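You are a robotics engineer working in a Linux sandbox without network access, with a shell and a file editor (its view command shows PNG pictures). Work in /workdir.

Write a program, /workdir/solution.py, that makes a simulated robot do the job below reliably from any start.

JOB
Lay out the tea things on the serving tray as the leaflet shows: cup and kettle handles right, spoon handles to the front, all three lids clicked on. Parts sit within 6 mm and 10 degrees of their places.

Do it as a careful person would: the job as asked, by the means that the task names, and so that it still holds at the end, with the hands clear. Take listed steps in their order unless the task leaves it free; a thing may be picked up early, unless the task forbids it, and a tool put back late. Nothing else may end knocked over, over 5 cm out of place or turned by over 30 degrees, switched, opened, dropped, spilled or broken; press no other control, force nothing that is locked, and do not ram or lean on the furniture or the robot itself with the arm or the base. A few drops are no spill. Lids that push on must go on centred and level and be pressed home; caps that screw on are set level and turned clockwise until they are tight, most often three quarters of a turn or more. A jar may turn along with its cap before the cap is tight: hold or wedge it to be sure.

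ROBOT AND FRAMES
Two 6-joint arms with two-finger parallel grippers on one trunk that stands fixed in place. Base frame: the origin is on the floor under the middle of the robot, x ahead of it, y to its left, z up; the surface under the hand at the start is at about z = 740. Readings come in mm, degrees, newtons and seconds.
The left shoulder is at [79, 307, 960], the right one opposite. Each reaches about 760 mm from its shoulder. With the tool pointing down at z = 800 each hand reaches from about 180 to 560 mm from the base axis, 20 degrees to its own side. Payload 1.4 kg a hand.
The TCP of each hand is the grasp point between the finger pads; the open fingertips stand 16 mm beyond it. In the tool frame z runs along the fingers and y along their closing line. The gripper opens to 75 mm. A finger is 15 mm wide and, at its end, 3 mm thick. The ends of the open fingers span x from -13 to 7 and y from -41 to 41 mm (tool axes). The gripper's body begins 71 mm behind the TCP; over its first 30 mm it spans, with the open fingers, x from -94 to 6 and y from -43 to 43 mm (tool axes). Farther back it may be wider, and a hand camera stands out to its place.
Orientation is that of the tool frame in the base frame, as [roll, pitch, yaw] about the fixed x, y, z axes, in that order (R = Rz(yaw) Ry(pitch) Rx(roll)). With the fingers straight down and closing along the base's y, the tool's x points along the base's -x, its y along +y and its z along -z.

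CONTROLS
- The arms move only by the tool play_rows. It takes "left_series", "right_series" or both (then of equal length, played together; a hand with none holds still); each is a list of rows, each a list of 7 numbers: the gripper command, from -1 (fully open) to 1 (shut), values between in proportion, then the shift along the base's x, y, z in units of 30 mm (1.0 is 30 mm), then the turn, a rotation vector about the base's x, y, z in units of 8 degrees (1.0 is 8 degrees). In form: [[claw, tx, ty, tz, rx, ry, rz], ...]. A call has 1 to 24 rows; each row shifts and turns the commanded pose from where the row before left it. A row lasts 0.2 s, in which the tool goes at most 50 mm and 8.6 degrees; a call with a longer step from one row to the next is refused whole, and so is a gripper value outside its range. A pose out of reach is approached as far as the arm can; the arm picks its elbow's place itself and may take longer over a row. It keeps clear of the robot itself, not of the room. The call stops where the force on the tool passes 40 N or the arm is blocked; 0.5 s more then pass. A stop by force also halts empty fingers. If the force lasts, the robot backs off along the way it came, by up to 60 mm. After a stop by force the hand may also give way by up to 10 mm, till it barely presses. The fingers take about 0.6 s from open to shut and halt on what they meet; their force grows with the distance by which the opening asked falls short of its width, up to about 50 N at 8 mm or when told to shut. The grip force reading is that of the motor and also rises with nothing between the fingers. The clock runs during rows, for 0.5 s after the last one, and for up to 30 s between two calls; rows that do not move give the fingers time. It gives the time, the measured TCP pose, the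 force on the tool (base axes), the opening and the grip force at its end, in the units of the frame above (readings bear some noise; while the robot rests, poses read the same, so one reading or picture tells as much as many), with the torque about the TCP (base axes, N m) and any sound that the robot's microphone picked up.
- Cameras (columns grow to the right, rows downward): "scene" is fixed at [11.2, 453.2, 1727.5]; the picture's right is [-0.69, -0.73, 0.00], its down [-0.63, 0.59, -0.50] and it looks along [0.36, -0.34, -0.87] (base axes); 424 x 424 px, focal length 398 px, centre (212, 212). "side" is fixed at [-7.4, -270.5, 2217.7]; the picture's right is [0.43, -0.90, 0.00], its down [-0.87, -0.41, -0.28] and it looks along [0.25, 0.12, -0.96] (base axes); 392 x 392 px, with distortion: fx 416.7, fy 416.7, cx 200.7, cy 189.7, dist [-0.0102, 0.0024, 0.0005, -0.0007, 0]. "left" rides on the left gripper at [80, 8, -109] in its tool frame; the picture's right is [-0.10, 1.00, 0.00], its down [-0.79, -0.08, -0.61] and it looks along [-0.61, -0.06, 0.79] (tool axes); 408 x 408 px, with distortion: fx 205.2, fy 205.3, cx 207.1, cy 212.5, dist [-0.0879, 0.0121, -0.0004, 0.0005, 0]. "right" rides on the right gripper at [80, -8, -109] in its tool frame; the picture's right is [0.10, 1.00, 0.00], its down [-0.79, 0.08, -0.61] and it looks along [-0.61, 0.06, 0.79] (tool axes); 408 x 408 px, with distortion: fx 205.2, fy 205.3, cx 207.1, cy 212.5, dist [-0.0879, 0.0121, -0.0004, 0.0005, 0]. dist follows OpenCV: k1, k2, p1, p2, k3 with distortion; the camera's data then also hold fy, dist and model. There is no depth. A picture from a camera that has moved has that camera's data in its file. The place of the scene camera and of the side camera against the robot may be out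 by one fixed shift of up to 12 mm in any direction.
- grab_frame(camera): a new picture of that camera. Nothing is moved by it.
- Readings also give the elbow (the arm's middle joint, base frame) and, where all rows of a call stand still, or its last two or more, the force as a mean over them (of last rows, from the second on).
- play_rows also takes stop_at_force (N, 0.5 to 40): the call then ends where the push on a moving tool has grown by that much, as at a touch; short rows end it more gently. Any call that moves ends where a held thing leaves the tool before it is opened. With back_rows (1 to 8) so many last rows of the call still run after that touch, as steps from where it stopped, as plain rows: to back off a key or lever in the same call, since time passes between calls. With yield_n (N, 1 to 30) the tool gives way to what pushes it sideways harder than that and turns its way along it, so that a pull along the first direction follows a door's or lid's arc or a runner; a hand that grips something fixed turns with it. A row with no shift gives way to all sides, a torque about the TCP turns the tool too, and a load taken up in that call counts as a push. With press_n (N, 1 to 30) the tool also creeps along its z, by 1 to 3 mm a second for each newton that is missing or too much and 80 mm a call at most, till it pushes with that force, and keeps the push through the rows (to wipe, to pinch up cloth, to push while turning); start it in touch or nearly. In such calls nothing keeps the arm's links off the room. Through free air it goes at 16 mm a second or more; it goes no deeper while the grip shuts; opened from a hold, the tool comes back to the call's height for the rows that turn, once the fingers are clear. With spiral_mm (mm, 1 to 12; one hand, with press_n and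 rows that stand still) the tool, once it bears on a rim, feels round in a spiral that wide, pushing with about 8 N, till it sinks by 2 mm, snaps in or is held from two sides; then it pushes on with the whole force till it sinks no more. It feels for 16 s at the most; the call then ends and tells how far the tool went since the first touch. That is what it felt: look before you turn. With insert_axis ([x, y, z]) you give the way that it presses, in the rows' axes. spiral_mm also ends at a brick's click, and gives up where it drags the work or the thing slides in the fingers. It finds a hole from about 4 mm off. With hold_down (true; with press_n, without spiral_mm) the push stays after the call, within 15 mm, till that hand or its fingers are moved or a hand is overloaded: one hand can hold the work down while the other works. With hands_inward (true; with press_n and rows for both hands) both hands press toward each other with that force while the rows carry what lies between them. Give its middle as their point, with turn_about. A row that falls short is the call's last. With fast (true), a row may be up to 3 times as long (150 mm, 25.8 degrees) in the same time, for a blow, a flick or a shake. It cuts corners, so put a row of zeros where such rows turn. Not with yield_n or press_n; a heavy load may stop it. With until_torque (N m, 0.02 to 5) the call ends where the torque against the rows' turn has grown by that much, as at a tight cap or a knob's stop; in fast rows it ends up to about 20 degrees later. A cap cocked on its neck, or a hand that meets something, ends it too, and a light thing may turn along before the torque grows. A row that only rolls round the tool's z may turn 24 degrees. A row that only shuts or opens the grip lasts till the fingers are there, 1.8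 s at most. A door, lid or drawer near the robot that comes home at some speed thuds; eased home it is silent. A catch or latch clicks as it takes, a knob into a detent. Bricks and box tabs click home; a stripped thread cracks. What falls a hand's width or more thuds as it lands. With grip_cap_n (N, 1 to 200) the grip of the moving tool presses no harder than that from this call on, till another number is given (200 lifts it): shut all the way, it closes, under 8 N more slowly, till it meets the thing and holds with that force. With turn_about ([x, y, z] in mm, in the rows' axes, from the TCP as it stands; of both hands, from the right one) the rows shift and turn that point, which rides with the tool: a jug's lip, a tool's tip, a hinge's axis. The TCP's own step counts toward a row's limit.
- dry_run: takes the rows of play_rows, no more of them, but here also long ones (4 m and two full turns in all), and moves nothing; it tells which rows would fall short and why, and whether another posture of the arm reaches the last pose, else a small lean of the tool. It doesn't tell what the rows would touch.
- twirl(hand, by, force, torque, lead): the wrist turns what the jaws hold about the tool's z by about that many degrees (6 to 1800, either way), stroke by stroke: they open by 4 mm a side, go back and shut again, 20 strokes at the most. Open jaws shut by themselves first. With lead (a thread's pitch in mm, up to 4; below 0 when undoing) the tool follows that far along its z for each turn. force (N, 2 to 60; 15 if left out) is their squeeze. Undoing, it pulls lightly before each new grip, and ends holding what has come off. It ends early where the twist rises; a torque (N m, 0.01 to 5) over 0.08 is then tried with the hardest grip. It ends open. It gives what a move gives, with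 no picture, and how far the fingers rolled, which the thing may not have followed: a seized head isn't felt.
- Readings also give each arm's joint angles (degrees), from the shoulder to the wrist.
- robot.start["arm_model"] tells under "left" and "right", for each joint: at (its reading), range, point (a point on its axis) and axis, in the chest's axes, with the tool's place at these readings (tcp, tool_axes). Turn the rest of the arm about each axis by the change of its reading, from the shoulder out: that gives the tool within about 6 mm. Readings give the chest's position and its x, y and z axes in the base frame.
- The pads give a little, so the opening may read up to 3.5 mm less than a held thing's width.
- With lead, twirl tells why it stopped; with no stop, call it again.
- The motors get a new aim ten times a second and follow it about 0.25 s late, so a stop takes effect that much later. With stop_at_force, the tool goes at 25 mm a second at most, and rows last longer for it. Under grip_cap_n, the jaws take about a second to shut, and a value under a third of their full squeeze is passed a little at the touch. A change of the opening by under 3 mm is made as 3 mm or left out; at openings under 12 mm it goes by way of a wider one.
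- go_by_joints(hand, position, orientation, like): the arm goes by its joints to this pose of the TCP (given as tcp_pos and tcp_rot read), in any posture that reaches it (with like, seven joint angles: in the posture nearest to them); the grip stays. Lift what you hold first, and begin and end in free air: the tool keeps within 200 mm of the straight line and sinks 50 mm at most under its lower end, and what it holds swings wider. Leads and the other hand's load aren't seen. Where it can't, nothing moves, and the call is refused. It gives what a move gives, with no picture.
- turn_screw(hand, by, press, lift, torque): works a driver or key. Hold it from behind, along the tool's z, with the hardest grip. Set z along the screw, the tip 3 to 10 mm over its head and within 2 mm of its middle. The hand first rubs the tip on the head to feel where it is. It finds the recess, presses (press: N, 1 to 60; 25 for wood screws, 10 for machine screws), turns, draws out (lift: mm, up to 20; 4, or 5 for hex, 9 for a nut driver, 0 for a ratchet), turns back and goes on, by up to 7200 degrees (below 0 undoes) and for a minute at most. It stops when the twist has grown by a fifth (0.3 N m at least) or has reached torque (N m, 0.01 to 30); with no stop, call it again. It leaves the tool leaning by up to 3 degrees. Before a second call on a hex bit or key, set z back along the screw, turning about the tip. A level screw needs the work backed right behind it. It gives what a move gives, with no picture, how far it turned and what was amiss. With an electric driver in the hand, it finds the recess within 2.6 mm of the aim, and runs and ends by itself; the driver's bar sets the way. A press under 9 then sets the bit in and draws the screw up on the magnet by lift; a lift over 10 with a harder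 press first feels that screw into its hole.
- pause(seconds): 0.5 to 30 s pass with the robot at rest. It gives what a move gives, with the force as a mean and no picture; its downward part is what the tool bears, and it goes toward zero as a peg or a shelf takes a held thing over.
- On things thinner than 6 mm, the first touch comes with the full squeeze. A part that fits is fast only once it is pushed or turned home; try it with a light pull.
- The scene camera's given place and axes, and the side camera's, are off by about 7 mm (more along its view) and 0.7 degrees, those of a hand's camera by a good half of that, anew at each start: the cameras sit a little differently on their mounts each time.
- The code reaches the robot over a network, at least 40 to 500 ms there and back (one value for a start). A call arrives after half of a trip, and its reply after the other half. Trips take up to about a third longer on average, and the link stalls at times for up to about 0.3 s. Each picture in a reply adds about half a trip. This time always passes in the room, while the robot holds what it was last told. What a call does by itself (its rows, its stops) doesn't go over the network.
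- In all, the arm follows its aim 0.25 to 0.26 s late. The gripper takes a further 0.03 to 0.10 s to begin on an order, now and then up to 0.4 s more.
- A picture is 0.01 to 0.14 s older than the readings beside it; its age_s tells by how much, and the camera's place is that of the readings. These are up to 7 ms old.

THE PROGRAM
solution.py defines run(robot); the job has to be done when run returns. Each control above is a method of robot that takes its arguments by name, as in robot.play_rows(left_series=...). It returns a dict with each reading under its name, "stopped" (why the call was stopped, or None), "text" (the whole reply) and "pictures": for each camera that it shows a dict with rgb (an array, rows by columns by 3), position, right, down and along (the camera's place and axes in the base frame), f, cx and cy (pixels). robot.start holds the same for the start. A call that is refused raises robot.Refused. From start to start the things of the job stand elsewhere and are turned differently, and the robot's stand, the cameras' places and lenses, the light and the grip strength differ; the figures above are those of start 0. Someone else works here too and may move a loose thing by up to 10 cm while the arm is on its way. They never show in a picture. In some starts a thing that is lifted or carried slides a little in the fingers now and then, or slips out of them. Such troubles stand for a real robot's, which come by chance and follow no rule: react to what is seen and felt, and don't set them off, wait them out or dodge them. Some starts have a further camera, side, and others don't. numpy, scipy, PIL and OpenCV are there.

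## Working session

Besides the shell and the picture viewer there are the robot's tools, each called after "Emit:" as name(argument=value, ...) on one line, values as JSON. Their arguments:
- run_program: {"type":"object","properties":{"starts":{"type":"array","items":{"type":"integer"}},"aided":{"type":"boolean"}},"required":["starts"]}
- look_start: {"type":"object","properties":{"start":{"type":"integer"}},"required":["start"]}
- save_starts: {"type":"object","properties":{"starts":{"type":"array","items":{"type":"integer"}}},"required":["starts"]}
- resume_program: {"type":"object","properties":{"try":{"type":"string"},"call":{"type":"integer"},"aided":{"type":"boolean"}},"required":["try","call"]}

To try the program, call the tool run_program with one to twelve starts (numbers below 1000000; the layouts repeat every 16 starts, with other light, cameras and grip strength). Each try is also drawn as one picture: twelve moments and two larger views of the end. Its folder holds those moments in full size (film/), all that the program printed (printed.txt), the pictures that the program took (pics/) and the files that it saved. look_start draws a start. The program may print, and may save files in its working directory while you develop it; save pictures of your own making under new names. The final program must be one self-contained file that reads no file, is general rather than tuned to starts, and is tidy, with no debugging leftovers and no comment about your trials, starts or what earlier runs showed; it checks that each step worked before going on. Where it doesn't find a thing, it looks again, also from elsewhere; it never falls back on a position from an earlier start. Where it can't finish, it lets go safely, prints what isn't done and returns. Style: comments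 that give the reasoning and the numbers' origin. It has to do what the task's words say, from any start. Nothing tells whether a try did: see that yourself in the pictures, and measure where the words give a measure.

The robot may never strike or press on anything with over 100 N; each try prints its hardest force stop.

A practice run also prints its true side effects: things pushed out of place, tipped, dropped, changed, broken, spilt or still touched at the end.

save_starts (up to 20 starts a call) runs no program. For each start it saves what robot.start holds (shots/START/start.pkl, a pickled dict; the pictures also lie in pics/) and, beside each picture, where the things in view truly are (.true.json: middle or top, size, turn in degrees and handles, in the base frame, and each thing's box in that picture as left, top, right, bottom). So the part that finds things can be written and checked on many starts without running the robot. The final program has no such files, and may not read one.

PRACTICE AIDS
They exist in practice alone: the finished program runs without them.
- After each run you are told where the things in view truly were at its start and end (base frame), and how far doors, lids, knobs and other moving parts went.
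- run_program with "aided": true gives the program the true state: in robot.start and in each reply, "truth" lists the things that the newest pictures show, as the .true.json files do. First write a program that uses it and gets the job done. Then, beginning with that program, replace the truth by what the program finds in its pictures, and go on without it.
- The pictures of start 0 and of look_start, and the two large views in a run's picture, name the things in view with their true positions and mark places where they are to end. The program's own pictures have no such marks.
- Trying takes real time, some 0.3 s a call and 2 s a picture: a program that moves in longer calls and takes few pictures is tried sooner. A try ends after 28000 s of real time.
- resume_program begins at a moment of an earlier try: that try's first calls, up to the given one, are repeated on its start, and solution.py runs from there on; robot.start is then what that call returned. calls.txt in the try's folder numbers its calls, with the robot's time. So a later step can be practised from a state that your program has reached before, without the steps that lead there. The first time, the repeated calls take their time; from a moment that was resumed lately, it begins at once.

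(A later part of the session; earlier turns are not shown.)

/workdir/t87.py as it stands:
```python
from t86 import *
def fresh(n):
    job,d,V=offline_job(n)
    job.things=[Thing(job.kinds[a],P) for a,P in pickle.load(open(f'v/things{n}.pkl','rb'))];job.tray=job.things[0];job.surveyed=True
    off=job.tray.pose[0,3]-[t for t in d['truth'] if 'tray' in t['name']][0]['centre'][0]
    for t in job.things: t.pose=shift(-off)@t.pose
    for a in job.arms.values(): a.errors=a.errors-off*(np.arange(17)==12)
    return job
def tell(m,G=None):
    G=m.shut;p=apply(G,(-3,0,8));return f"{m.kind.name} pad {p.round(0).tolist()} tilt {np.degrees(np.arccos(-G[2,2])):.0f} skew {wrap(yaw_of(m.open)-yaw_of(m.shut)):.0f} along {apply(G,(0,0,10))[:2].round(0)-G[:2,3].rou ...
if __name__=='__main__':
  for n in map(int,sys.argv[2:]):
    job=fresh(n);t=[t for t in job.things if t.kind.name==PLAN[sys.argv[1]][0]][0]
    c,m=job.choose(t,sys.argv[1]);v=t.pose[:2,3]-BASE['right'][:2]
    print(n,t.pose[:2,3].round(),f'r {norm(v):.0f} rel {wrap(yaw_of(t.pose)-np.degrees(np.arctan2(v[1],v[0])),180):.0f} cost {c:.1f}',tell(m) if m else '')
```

```bash
cd /workdir && cat src/p8_job.py
```

```text
# ----------------------------------------------------------------------------------------------
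# The job
# ----------------------------------------------------------------------------------------------


# The leaflet's steps 2 to 6, in its order. For each place: what goes there, what that rests on, the
# height of its foot on that, and the height of the edge that it has to be lowered past.
PLAN = {
    "stand": ("stand", "tray", TRAY_FLOOR, RIB_TOP),
    "tea": ("tea tub", "tray", TRAY_FLOOR, RIB_TOP),
    "sugar": ("sugar tub", "tray", TRAY_FLOOR, RIB_TOP),
    "kettle": ("kettle", "tray", TRAY_FLOOR, RIB_TOP),
    "sugar pack": ("sugar pack", "sugar", 4, 40),
    "tea pack": ("tea pack", "tea", 4, 40),
    "napkins": ("napkin pack", "stand", 8, 56),
    "sugar lid": ("sugar lid", "sugar", 33, 40),
    "tea lid": ("tea lid", "tea", 33, 40),
    "kettle lid": ("kettle lid", "kettle", 128, 132),
    "right saucer": ("saucer", "tray", TRAY_FLOOR, RIB_TOP),
    "left saucer": ("saucer", "tray", TRAY_FLOOR, RIB_TOP),
    "coaster": ("coaster", "tray", TRAY_FLOOR, RIB_TOP),
    "sweet": ("sweet", "tray", TRAY_FLOOR, RIB_TOP),
    "left spoon": ("spoon", "tray", TRAY_FLOOR, RIB_TOP),
    "right spoon": ("spoon", "tray", TRAY_FLOOR, RIB_TOP),
    "glass": ("glass", "coaster", 6, 13),
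    "left cup": ("cup", "left saucer", 5, 9),
    "right cup": ("cup", "right saucer", 5, 9),
}
LIDS = "sugar lid", "tea lid", "kettle lid"
PACKS = "sugar pack", "tea pack"
# The plainest things first: each that is found rules out a spot for the rest.
SEARCH_ORDER = ("basket", "kettle", "napkin pack", "glass", "saucer", "cup", "coaster", "kettle lid",
                "tea lid", "sugar lid", "tea pack", "sugar pack", "tea tub", "sugar tub", "stand",
                "sweet", "spoon")
# Where each arm looks round, from the tray's middle.
ROUNDS = {"left": [(230, 40), (230, 200), (150, 380), (40, 460), (-30, 380)],
          "right": [(-90, -520), (-90, -340), (60, -330), (60, -520), (220, -550), (350, -500),
                    (370, -320), (220, -350), (230, -150), (230, 0)]}
HOVER = 45.0             # the hand looks from this far above a grasp
# How far poses may be off, along and about x, y and z: that of a thing that was seen before, of one
# that has just been set down, and that of the arm itself.
STANDING = np.array([4, 4, 1.0, 0.3, 0.3, 5])
SET_DOWN = np.array([5, 5, 2.0, 2.5, 2.5, 6])
FALLEN = np.array([6, 6, 4.0, 6, 6, 8])
SEATED = np.array([1.5, 1.5, 0.7, 0.5, 0.5, 3])
DRIFT = np.array([2, 2, 1.0, 0.15, 0.15, 0.3])
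# The same for a thing in the jaws, in the axes of in_hand: just taken, since then, and if it slides.
TAKEN = np.array([1.5, 0.7, 1.0, 1.5, 1.5, 3])
KEPT = np.array([0.5, 0.3, 0.5, 0.5, 0.7, 0.7])
SLID = np.array([5, 1, 5, 4, 6, 3])
SEEN = 0.17              # the least score at which a thing is taken to be there
NEAR, SQUARE = 3.8, 6.0  # the job's 6 mm and 10 degrees, less what one picture may be off by


def beneath(place):
    """The places that have to be filled before this one, as it rests on them or shuts them in."""
    host, earlier = PLAN[place][1], list(PLAN)[:list(PLAN).index(place)]
    return [other for other in earlier if host != "tray" and host in (other, PLAN[other][1])]


def pushes_askew(hands, place):
    """What speaks against these poses of the hand: flatter than 42 degrees, it shoves a lid off its seat."""
    return 8 * (place in LIDS) * (hands[..., 2, 2] > -0.74)


class Lost(Exception):
    """A step can't be done."""


class Move:
    """One carry: an arm, its grasp in the thing's frame, and the aims that the thing may be taken
    to, each with what speaks against the rest of the way from there (the first is its place,
    if it is meant for one)."""

    def __init__(self, arm, thing, grasp, side, place, aims):
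        self.arm, self.thing, self.kind, self.place, self.aims = arm, thing, thing.kind, place, aims
        self.open, self.shut = self.kind.opens[grasp, side], self.kind.shuts[grasp, side]
        self.width, self.opening = self.kind.widths[grasp], self.kind.openings[grasp]
        self.origin = thing.pose     # where it is taken from
        self.held = None             # its pose in the tool's frame, while it is in the jaws
        self.level = False           # whether the hand is to turn so that it comes down level
        self.target = thing.pose @ self.open     # where the hand is headed

    @property
    def carried(self):
        return None if self.held is None else apply(self.held, self.kind.bulk)

    def touch_down(self, aim):
        """The hand's pose at which the held thing touches down for the pose aim.

        A leaning thing lands on its lowest point, and then falls flat about that point."""
        hand = aim @ (inv(self.held) if self.level else self.shut)
        if self.kind.period:
            hand = turn(2, yaw_of(aim) - yaw_of(hand @ self.held)) @ hand
        pose = hand @ self.held
        lowest = self.kind.skin[(self.kind.skin @ pose[2, :3]).argmin()]
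        low = -unit(pose[2, :2]) * min(tilt_of(pose) / 8, 1) * norm(lowest[:2])
        return shift(*aim[:3, 3] + upright(pose)[:3, :2] @ low - apply(pose, (*low, lowest[2]))) @ hand

    def gripped(self):
        """Small things may lie askew in the jaws. Around a pack, 12 mm too wide means its tub."""
        spare = 9 if self.width > 36 else 10 + self.width / 2
        return self.arm.claw > 0.9 and max(self.width - 6, 1) < self.arm.gap < self.width + spare


class Job:
    """What is known of the table, and the steps that lay the tray."""

    def __init__(self, robot):
        self.robot = robot
        self.arms = {hand: Arm(robot, hand) for hand in HANDS}
        self.kinds = make_kinds()
        # Only where to look first: the tray lies before the robot, its front toward it.
        self.tray = Thing(self.kinds["tray"], stood(335, 50, TABLE, -90))
        self.things = []
        self.board = self.kinds["board"].shape, np.eye(4)
        self.surveyed = False
        self.out = None          # the arm that is away from its rest
        self.reasons = {}        # why places were given up
        self.move = None         # the carry that has been begun and not ended

    def terrain(self, *without):
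        """The map of heights. Until the table has been looked over, only the tray is known to be bare."""
        def unknown(x, y):
            local = apply(inv(self.tray.pose), np.stack([x, y, x], -1))
            return (abs(local[..., :2]) > (230, 165)).any(-1) | (self.tray not in self.things)
        return Terrain([t for t in self.things if t not in without], None if self.surveyed else unknown)

    def travel(self, arm, goal, terrain, gap=OPEN, carried=None, rest=3):
        """Go through free air to the pose goal. One arm is out at a time, so the two never meet."""
        if self.out not in (arm, None):
            self.park(self.out, terrain)
        self.out = arm
        arm.sync()
        legs = route(arm, terrain, goal, max(gap, arm.gap), carried)
        if carried is None:
            if gap > arm.gap + 2 and terrain.room(arm, legs[0], gap)[0].min() < 5:
                # The fingers may open only once they are up and clear.
                arm.follow(legs.pop(0), speed=75, rest=0)
            arm.follow(*legs, speed=75, rest=rest, claw=1 - 2 * gap / OPEN)
        else:
            arm.follow(*legs, speed=40, rest=rest)

    def park(self, arm, terrain):
        """Take the hand up and out to its own side, 270 mm above the table."""
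        side = np.sign(BASE[arm.hand][1])
        self.out = None
        self.travel(arm, shift(300, side * 440, 1010) @ tool(side * 30, 18), terrain, rest=0)
        self.out = None

    # -- getting to know the arms and the table

    def calibrate(self):
        """Let each camera see the tray's outlines from postures as unlike as possible."""
        sightings, views = [], []
        self.park(self.arms["left"], self.terrain())
        for arm in self.arms.values():
            tried = []
            while sum(s[0] is arm for s in sightings) < 12 and len(tried) < 20:
                terrain, known = self.terrain(), any(s[0] is arm for s in sightings)
                aside = (70 * np.cos(2.4 * len(tried)), 40 * np.sin(2.4 * len(tried)), 0)
                poses, q, steep = viewpoints(arm, terrain, apply(self.tray.pose, aside),
                                             (200, 260, 330) if known else (330,))
                if known:
                    choice = norm((q[:, None] - tried) * (2, 2, 1.5, 1, 1.3, 0.6)).min(1).argmax()
                else:
                    choice = (steep - abs(q[:, 5]) / 500).argmax()
                tried.append(q[choice])
                with suppress(Blocked):
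                    self.travel(arm, poses[choice], terrain)
                view = arm.look()
                views.append(view)
                seen = camera_from_tray(view, self.tray.pose, *(
                    (30, 6) if known else (60, 9) if sightings else (160, 24)))
                if seen is None:
                    continue
                if not sightings:
                    T = view.pose @ inv(seen[0])
                    self.tray.pose = stood(*T[:2, 3], TABLE, yaw_of(T))
                    self.things.append(self.tray)
                sightings.append((arm, view.state, *seen))
                self.tray.pose = calibrate(sightings, self.tray.pose)
        if not sightings:
            raise Lost("the tray is not to be seen")
        # That leaves open, by a centimetre, how far off the table is; the robot's board tells.
        for view in views:
            view.pose = view.arm.true_from(view.state) @ view.arm.mount()
        pose, score, _ = fit([self.board], views, [], (15, 1, 1, 0.1, 0.1, 0.1), shift(BOARD_FRONT, 0, BOARD_TOP),
                             window((24, 1.5), *[None] * 5))
        off = pose[0, 3] * (score > 0.15)
        self.tray.pose = shift(-off) @ self.tray.pose
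        for arm in self.arms.values():
            arm.errors[12] -= off

    def look_round(self, arm, targets, distances):
        """A picture of each target, from as steeply above as the arm can."""
        terrain, views = self.terrain(), []
        for target in targets:
            poses, q, steep = viewpoints(arm, terrain, np.array([*target, TABLE]), distances)
            if len(q):
                with suppress(Blocked):
                    self.travel(arm, poses[(steep - norm(q - arm.q) / 1200).argmax()], terrain)
                    views.append(arm.look())
        return views

    def ground(self, xy):
        """The height of what a thing would stand on there."""
        for thing in self.things:
            if thing.kind.name in ("tray", "basket") and thing.covers(np.array([*xy, TABLE])):
                return TABLE + (TRAY_FLOOR if thing is self.tray else 4)
        return TABLE

    def find_leaflet(self, views):
        """It stands square to the table, some 300 mm behind the tray's middle."""
        kind, (x, y) = self.kinds["leaflet"], self.tray.pose[:2, 3]
        near = best_views(views, np.array([x + 340, y, TABLE + 60]))
        fits = [fit([(kind.shape, stood(x + dx, y + dy, TABLE, -90))], near, [], (20, 20, 1, 0.2, 0.2, 2),
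                    window=window((18, 3), (21, 3), None, None, None, (3, 1.5)))
                for dx in (285, 320) for dy in range(-90, 151, 30)]
        self.things.append(Thing(kind, best_fit(fits)[0]))

    def missing(self, name):
        return self.kinds[name].count - sum(thing.kind.name == name for thing in self.things)

    def find_missing(self, views):
        for name in filter(self.missing, SEARCH_ORDER):
            taken = [thing for thing in self.things if thing.kind.name != "basket"]
            found = find(self.kinds[name], views, (500, 0), (360, 700), self.ground, self.others(), taken)
            self.things += [thing for score, thing in found[:self.missing(name)] if score > SEEN]

    def survey(self):
        """Look over the whole table, and again from other places while things are missing."""
        views = []
        for aside in ((0, 0), (45, 70), (-45, -70)):
            for hand in ("left", "right"):
                views += self.look_round(self.arms[hand], self.tray.pose[:2, 3] + ROUNDS[hand] + aside,
                                         (300, 350, 400, 460))
            if self.missing("leaflet"):
                self.find_leaflet(views)
            self.find_missing(views)
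            if not any(map(self.missing, SEARCH_ORDER)):
                break
        self.surveyed = True

    # -- planning

    def at(self, place):
        return self.tray if place == "tray" else next(t for t in self.things if t.place == place)

    def seats(self, place):
        """Where the leaflet has the thing of this place: over its outline on the tray, and on its host."""
        name, host, foot, _ = PLAN[place]
        outline = self.tray.pose @ shift(*{**RINGS, **FRAMES}[place if host == "tray" else host][:2])
        T = (outline if host == "tray" else self.at(host).pose) @ shift(z=foot)
        if name in ("cup", "glass"):
            T = stood(*T[:3, 3], yaw_of(outline))
        return shift(*outline[:2, 3] - T[:2, 3]) @ T, T

    def goal(self, place):
        """Halfway between the two, along those axes in which the host leaves the thing room."""
        outline, T = self.seats(place)
        room = {"cup": (1, 1, 0), "glass": (1, 1, 0), "napkin pack": (1, 0, 0)}.get(
            PLAN[place][0], (0.5, 1, 0) if place in PACKS else (0, 0, 0))
        return T @ shift(*apply(inv(T), outline[:3, 3]) * room / 2)

    def stagings(self, kind, terrain):
        """Poses, well spread, in which a thing can stand for a while on bare table or tray."""
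        right = min(t.pose[1, 3] for t in self.things)
        spots = np.array(list(itertools.product(range(230, 620, 12), np.arange(
            right + 20, self.tray.pose[1, 3] + 200, 12))))
        ground = np.array([self.ground(xy) for xy in spots])
        points, poses = kind.shape.surface(12), []
        for yaw in np.arange(0, kind.period or 1, 30) + yaw_of(self.tray.pose):
            placed = np.c_[spots, ground][:, None] + apply(turn(2, yaw), points)
            near = terrain.near[terrain.cells(placed)]
            # The foot needs 5 mm of flat ground around it; more room is the better.
            clear = (near < np.maximum(ground[:, None] + 1, placed[..., 2] - 4)[..., None]).all(1)
            room = clear.sum(1) * clear[:, 2]
            while room.max() > 0:
                k = room.argmax()
                poses.append(stood(*spots[k], ground[k], yaw))
                room[norm(spots - spots[k]) < (110 if kind.period else 60)] = 0
        return poses

    def rests(self, thing, place, terrain):
        """Where a thing can be set down on its way to the place; with no place, well away from here."""
        poses = self.stagings(thing.kind, terrain)
        if place in RINGS and thing.kind.period:
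            # Its own ring takes it turned any way, where the handle has room.
< truncated lines 292-588 >
...rop):
        """From over the aim, which is given in the frame of the thing host: line the held thing up
        with it, and lower it. Gives the aim as the arm has it, and how much too high the thing stays."""
        arm, point = move.arm, move.held[:3, 3]
        drift = self.square_up(view, host.pose @ aim, move.thing)
        if host is not self.tray:
            # The host was seen better before, with nothing in the hand to hide it.
            pose = self.spot(host, [view], SEATED, 3.0)
            if pose is not None and norm(between(host.pose, pose)[:2]) < 3.5:
                host.pose = pose
        aim = drift @ host.pose @ aim
        if move.kind.entry:
            # Let go, a leaning saucer slides down the finger by some 4 mm.
            aim = shift(*-11 * (aim @ move.shut @ move.held)[:2, 2]) @ aim
        pose = move.touch_down(aim)
        way = self.reach_for(arm, pose, rise + 4, point)
        if rise > 15:
            # On a long way down the joints stray again.
            again = shift(z=0 if drop else 4) @ pose
            arm.follow(line(arm, arm.pose, again, 6), speed=7, rest=1, touch=True)
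            arm.settle(again, 1.0, point, tries=3, touch=True)
        if not drop:
            # Aimed a little low, and then left to its weight, the thing is sure to come down.
            arm.follow(line(arm, arm.pose, shift(z=-1.5) @ pose, 6), speed=7, rest=1, touch=True)
            arm.unload()
        elif rise <= 15:
            arm.follow(way, speed=7, rest=1, touch=True)
        return aim, arm.pose[2, 3] - pose[2, 3]

    def put(self, move, misses=()):
        """Set the held thing down at the best of its aims, and see how it stands. Gives whether that
        was the place. misses: the hand's pose and how far off the thing stood, at earlier goes."""
        arm, thing, kind, place, landings = move.arm, move.thing, move.kind, move.place, 0
        for _ in range(14):
            aim, final = self.destination(move)
            _, host, foot, mouth = PLAN[place] if final else (None, "tray", 0, 3)
            host, drop, lid = self.at(host), kind.drop * final, final and place in LIDS
            rise, terrain, move.target = max(mouth - foot - drop, 0), self.terrain(thing), move.touch_down(aim)
            self.travel(arm, hover(arm, terrain, move.target, rise + 22, arm.gap, move.carried), terrain,
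                        arm.gap, move.carried)
            view = arm.look()
            if not move.gripped():
                raise Blocked("it slipped out")
            if self.in_hand(move, view, KEPT):
                continue
            # A miss is likely to come again if the hand is turned as it was then. What keeps landing
            # on an edge is tried 2 mm to one side.
            aside = (landings > 1) * 2 * np.array([np.cos(2.4 * landings), np.sin(2.4 * landings)])
            aside -= final * sum(miss / 2 for pose, miss in misses if norm(between(pose, move.target)[3:]) < 25)
            reached, high = self.lower(move, view, host, inv(host.pose) @ shift(*aside) @ aim, rise, drop)
            landings += 1
            if lid:
                before = arm.pose[2, 3]
                arm.press()
                high += arm.pose[2, 3] - before
            # Only a thing that has caught on an edge of its place is lifted off for another go.
            if arm.snapped or high < (2.5 if lid else 4.5) or kind.entry or not final or landings > 3:
                break
            arm.load = kind.weight
            self.back_off(move, rise + 22 - high)
        else:
            raise Blocked("it keeps sliding in the jaws")
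        thing.pose = shift(z=-drop) @ reached
        self.let_go(move, reached, loosened(move.width) if final else move.opening)
        self.inspect(arm, thing, closely=final)
        return final

    def let_go(self, move, aim, opening):
        """Open the jaws no wider than is needed, and leave the thing behind."""
        arm, kind = move.arm, move.kind
        if kind.entry:
            # The saucer's far side is down already; the lower finger lets the rest down.
            pose, leaning = arm.pose, arm.pose @ move.held
            rim = unit(apply(inv(move.held), (-3, 0, 0)) * (1, 1, 0)) * SAUCER_RIM[0] + (0, 0, SAUCER_RIM[1])
            flat = stood(*aim[:3, 3], yaw_of(leaning))
            way = apply(flat, rim) - apply(leaning, rim) + pad_normal(pose) * (opening - move.width) / 2
        move.held = None
        arm.grip(opening)
        if arm.gap < opening - 4:
            # The fingers bear on something from inside, and would lift it.
            arm.grip(arm.gap - 1.5)
        if kind.entry:
            arm.follow(line(arm, arm.pose, shift(*way) @ pose, 4), speed=5, touch=True)
        self.back_off(move)

    def press_home(self, lid):
        """Push on the middle of a lid with the shut fingertips. Gives whether it has snapped on.

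        Pressed while it is held off its middle, a lid goes down at one end only."""
        poses, costs = pokes()
        poses, arms = shift(*apply(lid.pose, (0, 0, lid.kind.shape.high[2]))) @ poses, list(self.arms.values())
        costs = costs + np.array([rate(arm, self.terrain(lid), poses, 0) for arm in arms])
        if not np.isfinite(costs.min()):
            return False
        hand, k = np.unravel_index(costs.argmin(), costs.shape)
        arm, above = arms[hand], shift(z=30) @ poses[k]
        self.travel(arm, above, self.terrain(), 0)
        arm.snapped = False
        pose = self.square_up(arm.look(), lid.pose, lid) @ poses[k]
        try:
            self.reach_for(arm, pose, 5, (-3, 0, 16))
            arm.follow(line(arm, arm.pose, shift(z=-2) @ pose, 6), speed=7, rest=1, touch=True)
            arm.press()
        finally:
            arm.follow(line(arm, arm.pose, above, 7), speed=14, rest=3)
        self.inspect(arm, lid, closely=True)
        return arm.snapped

    def recover(self, move):
        """After a carry has gone wrong: set the thing down if it is still held, else find it anew."""
        arm, thing, where = move.arm, move.thing, move.arm.pose[:3, 3]
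        arm.troubles.append(np.nan_to_num(arm.solve(move.target)))
        if move.held is not None and move.gripped() and not arm.snapped:
            arm.load = move.kind.weight
            self.back_off(move, 25)
            rests = self.stagings(move.kind, self.terrain(thing))
            move.place, move.aims = None, [(move.origin, 0)] + [(pose, 1) for pose in rests]
            self.put(move)
            return
        hints = []
        if move.held is not None:
            # It has fallen under the hand: perhaps back to where it stood, or already into its place.
            thing.pose = stood(*where[:2], self.ground(where[:2]), yaw_of(thing.pose))
            hints = [move.origin] + ([self.goal(move.place)] if move.place else [])
        arm.load, move.held = 0.0, None
        if arm.claw > 0.9 and arm.gap > 1.5:
            # Opened any wider, the fingers might sweep things away.
            arm.grip(loosened(arm.gap))
        self.back_off(move)
        self.look_for(thing, *hints)

    def tidy(self):
        """See to a carry that was broken off."""
        if self.move:
            self.recover(self.move)
            self.move = None

    def in_the_way(self, thing, place):
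        """The things that stand on this one or on the place. A pack goes along with its tub."""
        there = Thing(thing.kind, self.goal(place))
        others = [t for t in self.things if t.kind.squeeze and t is not thing and t.place not in PACKS]
        return [t for t in others if thing.covers(t.middle) and t.pose[2, 3] > thing.pose[2, 3]
                or not t.place and there.covers(apply(t.pose, t.kind.bulk)).any()]

    def options(self, thing, place):
        """First carries toward bringing the thing to the place, with their costs: of the thing itself,
        or of one that has to be set aside for it."""
        options, ahead, obstacles = [], 0, self.in_the_way(thing, place)
        if not obstacles:
            options.append(self.choose(thing, place))
            if options[0][0] > 25:
                # Is it the neighbours that leave the hand so little room?
                loose = [t for t in self.things if t.kind.squeeze and not t.place and t is not thing]
                ahead, free = self.choose(thing, place, *loose)
                obstacles = [t for t in loose if free and Terrain([t]).room(
                    free.arm, free.arm.solve(free.target[None]), free.opening)[0] < -0.5]
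        for obstacle in obstacles:
            cost, move = self.choose(obstacle, None)
            options.append((cost + ahead + 15 * len(obstacles), move))
        return options

    def next_move(self, place):
        """The best first carry for any thing that could go to the place. It looks again if there is none."""
        name = PLAN[place][0]
        for _ in range(2):
            things = [thing for thing in self.things if thing.kind.name == name and not thing.place]
            options = [option for thing in things for option in self.options(thing, place)]
            move = min(options, key=lambda option: option[0], default=(np.inf, None))[1]
            if move:
                return move
            for thing in things:
                self.look_for(thing)
            if not things:
                self.survey()
        raise Lost(f"the {name} is " + ("out of reach" if things else "not to be seen"))

    def lay(self, place):
        """Bring a thing to the place, carry by carry, until a picture shows that it sits there."""
        (name, host, _, _), misses = PLAN[place], []
        for attempt in range(12):
            try:
                self.tidy()
                if not self.filled(host):
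                    self.lay(host)
                for thing in self.things:
                    if place in PACKS and thing.kind.name == name and self.amiss(thing, place) < 1:
                        # It has got into its tub after all, where no finger can follow.
                        thing.place = place
                        return
                self.move = move = self.next_move(place)
                final = self.take(move) and self.put(move, misses)
                self.move = None
                if not final or move.thing not in self.things:
                    continue
                sits = self.amiss(move.thing, place) < 1 + attempt / 20
                if place in LIDS:
                    sits = move.arm.snapped or sits and self.press_home(move.thing)
                if sits:
                    move.thing.place = place
                    return
                miss = move.thing.pose[:2, 3] - self.goal(place)[:2, 3]
                if norm(miss) < 12:
                    misses.append((move.target, miss))
                if host != "tray" and place not in LIDS:
                    self.check(self.at(host))
            except Blocked as why:
                print(f"The {name} needs another go:", why)
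        raise Lost(f"the {name} won't sit")

    # -- the whole

    def filled(self, place):
        return place == "tray" or any(thing.place == place for thing in self.things)

    def check(self, thing):
        """Look closely at a thing that has been laid. Pushed out of its place, it loses it."""
        place = thing.place
        arm = self.arms["left" if thing.pose[1, 3] > self.tray.pose[1, 3] - 60 else "right"]
        if self.look_round(arm, [thing.middle[:2]], (230, 280, 340)):
            self.inspect(arm, thing, closely=True)
            kept = thing in self.things and self.filled(PLAN[place][1]) and self.amiss(thing, place) < 1.4
            thing.place = place if kept else None

    def review(self):
        """Look the tray over, and check each thing that doesn't seem to be in its place."""
        views = []
        for x, y in ((110, 70), (110, -70), (-110, -70), (-110, 70)):
            spot = self.tray.pose @ shift(x, y)
            for view in self.look_round(self.arms["right" if x > 0 else "left"], [spot[:2, 3]], (260, 300, 350)):
                self.square_up(view, spot)
                views.append(view)
        for place in PLAN:
            # What lies under another thing is judged by that.
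            hidden = any(place in beneath(above) for above in PLAN if self.filled(above))
            if self.filled(place) and self.filled(PLAN[place][1]) and not hidden:
                thing = self.at(place)
                near = best_views(views, thing.middle, 2)
                pose = self.spot(thing, near, SET_DOWN, 6, True) if near else None
                if pose is None or self.amiss(Thing(thing.kind, pose), place) > 1.15:
                    self.check(thing)

    def lay_all(self):
        """The leaflet's steps in their order, with a look over the tray after steps 2, 5 and 6.

        What has gone wrong gets another go in the next round."""
        places = list(PLAN)
        for last in ("kettle", "right spoon", "right cup", "right cup"):
            todo = [place for place in places[:places.index(last) + 1] if not self.filled(place)]
            for place in todo:
                if all(map(self.filled, beneath(place))) and not self.filled(place):
                    try:
                        self.lay(place)
                    except Lost as why:
                        self.reasons[place] = str(why)
            if todo:
                with suppress(Blocked):
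                    self.tidy()
                    self.review()

    def finish(self):
        """Leave nothing in the jaws, and take the hands clear."""
        for _ in range(3):
            with suppress(Blocked):
                self.tidy()
        move = self.move
        if move and move.held is not None:
            # There was no way to a good spot: straight down onto whatever is below.
            arm, terrain = move.arm, self.terrain(move.thing)
            points = apply(arm.pose, move.carried)
            height = (points[:, 2] - terrain.top[terrain.cells(points)]).min()
            with suppress(Blocked):
                arm.follow(line(arm, arm.pose, shift(z=-height) @ arm.pose, 6), speed=7, touch=True)
            arm.load, move.held = 0.0, None
            with suppress(Blocked):
                arm.grip(move.opening)
                self.back_off(move)
        for arm in self.arms.values():
            with suppress(Blocked):
                self.park(arm, self.terrain())


def run(robot):
    job = Job(robot)
    try:
        job.calibrate()
        job.survey()
        job.lay_all()
    except Exception as why:
        # Whatever the cause, the hands still have to be emptied and taken clear.
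        print("Stopped:", repr(why))
    job.finish()
    undone = [place for place in PLAN if not job.filled(place)]
    for place in undone:
        print(f"Not done: the {PLAN[place][0]} ({place}):", job.reasons.get(place, "it isn't in its place"))
    if not undone:
        print("The tray is laid.")
```

```bash
cd /workdir && cat gen.py && cat smoke.py && cat mkdev.py && cat dev.py
```

```text
"""gen.py seed0 seed1: planning on resampled layouts"""
from t87 import *
from scipy.spatial import cKDTree
LAY=pickle.load(open('v/layouts.pkl','rb'))
JOBS={}
def base(n):
    if n not in JOBS: JOBS[n]=fresh(n)
    return JOBS[n]
KK=make_kinds()
def foot(a,P):
    p=apply(P,KK[a].skin[::9]);return p[p[:,2]<TABLE+70,:2]
def gap(a,P,T):
    f=foot(a,P);t=cKDTree(f);return min(t.query(foot(b,Q),distance_upper_bound=60)[0].min() for b,Q in T)
FIX=('tray','leaflet','basket','kettle','glass','napkin pack')
ORDER=['saucer','saucer','cup','cup','coaster','kettle lid','spoon','spoon','tea lid','sugar lid','tea tub','sugar tub','stand','tea pack','sugar pack','sweet']
def layout(seed):
    rng=np.random.default_rng(seed)
    while True:
        n=int(rng.integers(16));T0=LAY[n][0][1];d=np.clip(T0[:2,3]+rng.normal(0,(14,22)),(302,-25),(392,140))-T0[:2,3]
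        T=[(a,shift(*d)@P) for a,P in LAY[n] if a in('tray','leaflet')];T[0]=('tray',T[0][1]@turn(2,rng.normal(0,1.5)))
        m=int(rng.integers(16));S=shift(*(T[0][1][:2,3]-LAY[m][0][1][:2,3])*(0,1)+rng.normal(0,8,2));B=[(a,S@P) for a,P in LAY[m] if a in FIX[2:]]
        if gap('basket',[P for a,P in B if a=='basket'][0],T)<18: continue
        T+=B
        for a in ORDER:
            for k in range(60):
                m=int(rng.integers(16));c=[P for b,P in LAY[m] if b==a or KK[a].twin and b==KK[a].twin.name and k>8];P=c[rng.integers(len(c))]
                P=shift(*(T[0][1][:2,3]-LAY[m][0][1][:2,3])*((.35,.8) if KK[a].twin or a=='stand' else .9)+rng.normal(0,12,2))@P@turn(2,rng.normal(0,8) if a=='spoon' else rng.uniform(0,360) if rng.random()<(.15 if 'lid' in a or a=='cup' else .5) else rng.normal(0,12));P[2,3]=TABLE
                if P[0,3]>195 and norm(P[:2,3]-BASE['right'][:2])<RMAX and P[1,3]>T[0][1][1,3]-640 and gap(a,P,T)>20: T.append((a,P));break
            else: break
        else: return n,T
RMAX=max(norm(P[:2,3]-BASE['right'][:2]) for l in LAY.values() for a,P in l if a in('stand','tea pack','sugar pack','sugar tub','tea tub'))+5
def setup(seed):
    n,T=layout(seed);job=base(seed%3);job.things=[Thing(job.kinds[a],P) for a,P in T];job.tray=job.things[0];job.look_for=lambda *a:None;return job
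def plan(job,verbose=False,stop=None):
    out=[]
    for place in PLAN:
        if place==stop: return
        if not all(map(job.filled,beneath(place))): continue
        for hop in range(7):
            try: m=job.next_move(place)
            except Lost as e:
                t=[t for t in job.things if t.kind.name==PLAN[place][0] and not t.place][0];v=t.pose[:2,3]-BASE['right' if t.pose[1,3]<0 else 'left'][:2]
                out.append(f"{place} LOST@{hop} {t.pose[:2,3].round().tolist()} r{norm(v):.0f} rel{wrap(yaw_of(t.pose)-np.degrees(np.arctan2(v[1],v[0])),t.kind.period or 1):.0f}");break
            if verbose: print(place,m.arm.hand,tell(m))
            sk=abs(wrap(yaw_of(m.open)-yaw_of(m.shut)));g=np.flatnonzero((m.kind.opens==m.open).all((2,3)).any(1))[0]
            if m.kind.costs[g]>14: out.append(f'({place} dear {m.kind.costs[g]:.0f})')
            if not m.place: out.append(f'({place}: {m.kind.name} aside)')
            m.held=inv(m.shut) if not m.kind.entry else hanging(m.shut)
            try: aim,final=job.destination(m)
            except Blocked: out.append(f'{place} NOROOM');break
            m.thing.pose=shift(z=-m.kind.drop*final)@aim
            if final:
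                m.thing.place=place
                if hop>2: out.append(f'({place}*{hop+1})')
                break
        else: out.append(f'{place} HOPS')
    return out
if __name__=='__main__':
    if sys.argv[1]=='gaps':
        print(RMAX)
        for n,l in LAY.items(): print(n,sorted((round(gap(a,P,l[:i]+l[i+1:])),a) for i,(a,P) in enumerate(l) if a not in FIX[3:] and gap(a,P,l[:i]+l[i+1:])<60)[:7])
    else:
      for seed in (map(int,sys.argv[2:]) if sys.argv[1]=='s' else range(int(sys.argv[1]),int(sys.argv[2]))):
        t0=time.time();print(seed,*plan(setup(seed)),f'{time.time()-t0:.0f}s',flush=True)
"""smoke.py layouts... : whole job on a kinematic robot with perfect sight; random noise exercises the retries (NOISE=1)"""
from lib import *
import os,traceback
NOISE=float(os.environ.get('NOISE',0));rng=np.random.default_rng(int(os.environ.get('SEED',0)))
class F2(Fake):
    def play_rows(s,**k):
        r=Fake.play_rows(s,**k);h='left' if 'left_series' in k else 'right';c=k[h+'_series'][-1][0];m=JOB.move
        g=(1-c)/2*75
        if c>.9 and m: g=m.width-1
        s.r[h+'_finger_gap']=r[h+'_finger_gap']=g;s.calls+=1;return r
    def dry_run(s,**k): return dict(text='every row is in reach')
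    calls=0
def fit(bodies,views,others,spread,frame=None,window=None):
    P=bodies[0][1]
    if NOISE and np.array_equal(spread,SET_DOWN) and rng.random()<.3: P=shift(*rng.normal(0,5,2))@P
    return P,.5,100
def likeness(*a): return 1.
def find(kind,views,middle,*a): return [(1,Thing(kind,stood(*middle,JOB.ground(middle),yaw_of(JOB.move.thing.pose) if JOB.move else 0)))]
import lib;lib.fit=fit;lib.likeness=likeness;lib.find=find
Arm.commands=lambda s,q,way:np.reshape(q,(-1,6))
Arm.learn=lambda *a,**k:None
Arm.state=lambda s,reading=None:(s.q,0*s.q,s.reading if reading is None else reading)
Arm.give=lambda s,q,push=(0,0,0):jacobian(s.hand,q)[:3].T@np.array(push,float)*1e-5
_p=Arm.press
def press(a):
    _p(a);a.snapped=rng.random()>.5*NOISE;return a.snapped
Arm.press=press
EV=[]
def bi(s,m='own way'): Exception.__init__(s,m);EV.append(m[:18])
Blocked.__init__=bi
_t=Job.take
def take(s,m):
    EV.append(1);r=_t(s,m)
    if NOISE and rng.random()<.1: raise Blocked('test')
    return r
Job.take=take
for n in map(int,sys.argv[1:]):
    job,d,V=offline_job(n);job.robot=F2(n);JOB=job
    for h in HANDS: job.arms[h].robot=job.robot
    job.things=[Thing(job.kinds[a],P) for a,P in pickle.load(open(f'v/things{n}.pkl','rb'))];job.tray=job.things[0];job.surveyed=True
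    off=job.tray.pose[0,3]-[t for t in d['truth'] if 'tray' in t['name']][0]['centre'][0]
    for t in job.things: t.pose=shift(-off)@t.pose
    for a in job.arms.values(): a.errors=a.errors-off*(np.arange(17)==12)
    job.park(job.arms['left'],job.terrain());job.park(job.arms['right'],job.terrain());out=[];t0=time.time()
    def lay(place,depth=[0]):
        EV.clear()
        try: Job.lay(job,place)
        except Lost as e: out.append(f'{place} LOST {e} {EV[:4]}');raise
        if EV!=[1]: out.append(f"{place}*{EV.count(1)}"+''.join(f' [{e}]' for e in EV if e!=1))
    job.lay=lay
    try: job.lay_all();job.finish();out.append(f'undone {[p for p in PLAN if not job.filled(p)]}')
    except Exception: print(traceback.format_exc()[-700:])
    print(n,f'{time.time()-t0:.0f}s',job.robot.calls,', '.join(out),flush=True)
"""mkdev.py [run:place] [places=a,b] [extra.py]"""
import sys,glob,pickle,base64,zlib,ast
s=''.join(open(f).read() for f in sorted(glob.glob('/workdir/src/p[1-8]_*.py')));d=open('/workdir/dev.py').read()
for a in sys.argv[1:]:
    if a.startswith('places='): d=d.replace('PLACES=None','PLACES='+repr(a[7:].split(',')))
    elif a.endswith('.py'): d+=open(a).read()
    else:
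        r,p=a.split(':');b=pickle.load(open(f'/workdir/runs/{r}/check.pkl','rb'))[p]
        d=d.replace('RESUME=None','RESUME='+repr(base64.b64encode(zlib.compress(b))));print('resume',r,'call',pickle.loads(b)['n'])
ast.parse(s+d);open('/workdir/solution.py','w').write(s+d)

# ======================= development wrapper =======================
import pickle,time,base64,traceback,zlib
RESUME=None
PLACES=None
SEENTXT=set()
class Spy:
    def __init__(s,robot,n=0): s.r=robot;s.n=n;s.start=robot.start;s.Refused=robot.Refused;s.t=0;s.truth={};s.last=None
    def __getattr__(s,name):
        f=getattr(s.r,name)
        def g(**k):
            s.n+=1;r=f(**k);s.t=r.get('t',s.t)
            for t in r.get('truth') or []: s.truth.setdefault(t['name'],{});s.last=r['truth']
            snd=r.get("heard")
            for l in r['text'].split('\n'):
                key=''.join(c for c in l if c.isalpha())[:40]
                if key not in SEENTXT and not l.startswith(('left_','right_','truth',' ','{','[')): SEENTXT.add(key);L('   TEXT',l[:300])
            if r.get('stopped') or snd: L(f'   !! {snd} {(r.get("stopped") or "").split("hand): ")[-1][:60]}',*[l[-40:] for l in r['text'].split('\n') if 'first touch' in l])
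            return r
        return g
_log=open('log.txt','w');SPY=None;VIEWS=[]
def L(*a): print(f'[{SPY.n} {SPY.t:.0f}s]',*a,file=_log,flush=True)
def R(v,d=1): return np.round(np.asarray(v,float),d).tolist()
def describe(G):
    z=G[:3,2];return f"tilt {np.degrees(np.arccos(-z[2]))*(1 if G[2,0]<=0 else -1):.0f} at {np.round(G[:3,3]).astype(int).tolist()}"
_look=Arm.look
def look(arm):
    v=_look(arm);v.i=len(VIEWS)
    VIEWS.append(dict(tag='run',h=arm.hand,rgb=v.rgb.astype(np.uint8),pose=v.pose,tcp=v.tcp,state=v.state,gap=v.gap,n=SPY.n,truth=SPY.last,fits=[],pic=dict(f=v.focal[0],fy=v.focal[1],cx=v.centre[0]+.5,cy=v.centre[1]+.5,dist=v.dist)));return v
Arm.look=look
_fit=fit;QUIET=[True];SC=[]
nm=lambda sh:next(k for k,v in JOB.kinds.items() if v.shape is sh)
def fit(bodies,views,others,spread,frame=None,window=None):
    r=_fit(bodies,views,others,spread,frame,window)
    SC.append(r[1])
    if not QUIET[0]:
        F=bodies[0][1] if frame is None else frame
        d=between(np.eye(4),inv(F)@r[0]@inv(bodies[0][1])@F)
        L(f'   fit v{[v.i for v in views]} {nm(bodies[0][0])} d={R(d)} s={r[1]:.2f} n={r[2]:.0f}')
        for v in views: VIEWS[v.i]['fits'].append(dict(bodies=[(nm(a),b) for a,b in bodies],others=[(nm(a),b) for a,b in others],spread=spread,frame=frame,pose=r[0],score=r[1]))
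    return r
_find=find
def find(kind,*a):
    q=QUIET[0];QUIET[0]=True;r=_find(kind,*a);QUIET[0]=q
    if not q: L('   find',kind.name,[(round(s,2),R(t.pose[:2,3],0)) for s,t in r[:3]])
    return r
_settle=Arm.settle
def settle(arm,T,*a,**k):
    n=SPY.n;b=between(arm.pose,T);r=_settle(arm,T,*a,**k);L(f'   settle {R(b[:3])} -> {R(between(arm.pose,T))} in {SPY.n-n}');return r
Arm.settle=settle
_grip=Arm.grip
def grip(arm,o,*a,**k):
    b=arm.pose;_grip(arm,o,*a,**k);L(f'   grip {o:.0f} gap {arm.gap:.1f} F {arm.reply[arm.hand+"_grip_force"]:.0f} moved {R(between(b,arm.pose)[:3])}')
Arm.grip=grip
TN={'kettle':'kettle','glass':'glass','napkin pack':'napkin pack','coaster':'coaster','stand':'napkin stand','saucer':'saucer','cup':'cup','spoon':'spoon','tea tub':'tea tub','sugar tub':'sugar tub','tea pack':'bag pack','sugar pack':'sachet','tray':'tray','sweet':'toffee'}
def truly(job,place):
    T=getattr(SPY,'last',None);name=PLAN[place][0]
    if not T or name not in TN: return ''
    for t in T:
        if 'tray' in t['name']: job._tt=stood(*t['centre'][:2],TABLE,t['yaw'])
    if not hasattr(job,'_tt'): return ''
    p=place
    while PLAN[p][1]!='tray': p=PLAN[p][1]
    G=job._tt@shift(*{**RINGS,**FRAMES}[p][:2]);o=[]
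    for t in T:
        if TN[name] in t['name']:
            P=stood(*t['centre'][:2],t['foot_top_z'][0],t['yaw'])@shift({'kettle':-22.5,'cup':-13.3}.get(name,0));D=inv(G)@P
            o.append((norm(D[:2,3]),f"TRUE {R(D[:2,3])} yaw {wrap(yaw_of(D),job.kinds[name].period or 1):.1f} z {R(np.array(t['foot_top_z'])-TABLE)} tilt {t.get('tilt',0)}"))
    return min(o)[1] if o else ''
FR=[]
_follow=Arm.follow
def follow(arm,*legs,**k):
    q0=arm.q
    try: _follow(arm,*legs,**k)
    finally:
        if len(legs[-1]): FR.append(dict(h=arm.hand,q0=q0,to=np.array(legs[-1][-1]),q=arm.q,aim=arm.aim,way=arm.way,load=arm.load,speed=k.get('speed',45),touch=k.get('touch',False),n=SPY.n))
    if not arm.aim_known: L('   !! resync',R(arm.aim-arm.q),arm.reply['text'][:300].replace('\n','|'))
    if k.get('touch'): L(f'   reached, left {R(between(forward(arm.hand,arm.q),forward(arm.hand,legs[-1][-1])))} F {R(arm.force,0)}')
Arm.follow=follow
_press=Arm.press
def press(arm,*a):
    b=arm.pose;n=SPY.n;r=_press(arm,*a);L(f'   press {r} in {SPY.n-n-1} moved {R(between(b,arm.pose)[:3])}');return r
Arm.press=press
LASTB=['']
def _binit(s,m='own way'): Exception.__init__(s,m);LASTB[0]=m[:60];L('   blocked:',m[:90])
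Blocked.__init__=_binit
class Dev(Job):
    def take(s,move):
        thing=move.thing;L(f'  take {thing.kind.name} at {R(thing.pose[:3,3],0)} {move.arm.hand} {describe(thing.pose@move.open)} open {move.opening:.0f} skew {abs(move.open-move.shut).max()>0}');return Job.take(s,move)
    def put(s,move,*a):
        r=Job.put(s,move,*a)
        if r: G=s.goal(move.place);L(f'   stands {R(between(np.eye(4),inv(G)@move.thing.pose@min(move.kind.turns,key=lambda T:abs(wrap(yaw_of(inv(G)@move.thing.pose@T))))))}')
        return r
    def destination(s,move):
        aim,f=Job.destination(s,move);L(f'  put {"FINAL" if f else "stage"} {R(aim[:3,3],0)} {describe(move.touch_down(aim))} level {move.level}');return aim,f
    def lower(s,move,*a):
        r=Job.lower(s,move,*a);L(f'   high {r[1]:.1f}');return r
    def in_hand(s,move,view,spread):
        h=move.held;q=QUIET[0];QUIET[0]=True;SC.clear();r=Job.in_hand(s,move,view,spread);QUIET[0]=q
        W=view.tcp;c=apply(W,(-3,0,8));d=between(W@h@inv(W@h)@shift(*c),W@move.held@inv(W@h)@shift(*c))
        VIEWS[view.i]['fits'].append(dict(bodies=[(move.kind.name,W@h)],others=[(nm(a),b) for a,b in s.others(move.thing)],spread=spread,frame=None,pose=W@move.held,score=SC[0],held=h))
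        L(f'   in_hand v{view.i} d={R(d)} s={SC[0]:.2f}/{max(SC[1:]):.2f} gap {move.arm.gap:.1f} lean {tilt_of(W@move.held):.0f}');return r
    def recover(s,move):
        L('  RECOVER',LASTB[0],'gap',move.arm.gap);return Job.recover(s,move)
    def look_for(s,thing,*a):
        L('  LOOK FOR',thing.kind.name);return Job.look_for(s,thing,*a)
    def lay(s,place):
        s.checkpoint(place);L(f'{place.upper()} cpu {time.process_time():.0f}')
        try: return Job.lay(s,place)
        except Lost as e: L('FAILED',place,e);raise
        finally: L(f' = {place}',truly(s,place))
    def press_home(s,lid):
        L('  POKE');r=Job.press_home(s,lid);L('  poked',r);return r
    def confirm(s,t):
        r=Job.confirm(s,t);L('  confirm',R(t.pose[:3,3],0),r);return r
    def review(s):
        s.checkpoint('review'+str(sum(t.place is not None for t in s.things)));L('REVIEW');Job.review(s);L(' = review')
    def check(s,thing):
        L('  CHECK',thing.place);Job.check(s,thing);L('  checked',thing.place)
    def survey(s):
        L('SURVEY');QUIET[0]=True;Job.survey(s);QUIET[0]=False;L('survey',len(s.things))
    def checkpoint(s,tag):
        st=dict(n=SPY.n,things=[(t.kind.name,t.pose,t.place) for t in s.things],out=s.out and s.out.hand,
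            arms={h:{k:({a:b for a,b in v.items() if a not in('pictures','text','truth')} if k=='reply' else v) for k,v in vars(a).items() if k not in('robot','frictions')}|dict(fr=[vars(f) for f in a.frictions]) for h,a in s.arms.items()})
        CHECK.setdefault(tag,pickle.dumps(st));pickle.dump(CHECK,open('check.pkl','wb'))
CHECK={}
def dev_job(robot):
    global SPY,JOB
    SPY=Spy(robot)
    if RESUME:
        st=pickle.loads(zlib.decompress(base64.b64decode(RESUME)));SPY.n=st['n']
        SPY.start={**st['arms']['left']['reply'],**st['arms']['right']['reply']}
    JOB=job=Dev(SPY)
    for t in robot.start.get('truth') or []:
        if 'tray' in t['name']: job._tt=stood(*t['centre'][:2],TABLE,t['yaw'])
    if RESUME:
        job.things=[]
        for a,P,pl in st['things']: job.things.append(Thing(job.kinds[a],P));job.things[-1].place=pl
        job.tray=job.things[0];job.surveyed=True;job.out=job.arms.get(st['out']);QUIET[0]=False
        for h in HANDS:
            for f,v in zip(job.arms[h].frictions,st["arms"][h].pop("fr")): vars(f).update(dict(doubts=0*v["misses"]+.1)|v)
            vars(job.arms[h]).update(st['arms'][h])
    return job
def dev_end(job):
    pickle.dump(dict(log=VIEWS,fr=FR,errors={h:job.arms[h].errors for h in HANDS},tray=job.tray.pose),open('log.pkl','wb'))
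    print('cpu',round(time.process_time()))
def run(robot):
    job=dev_job(robot)
    try:
        if not RESUME: job.calibrate();job.survey()
        if PLACES:
            for place in PLACES: job.lay(place)
        else: job.lay_all()
    except Exception: L(traceback.format_exc());print('crash')
    finally:
        try: job.checkpoint('end');job.finish()
        except Exception: L(traceback.format_exc());print('crash')
        print('undone',[(p,job.reasons.get(p)) for p in PLAN if not job.filled(p)]);dev_end(job)
```

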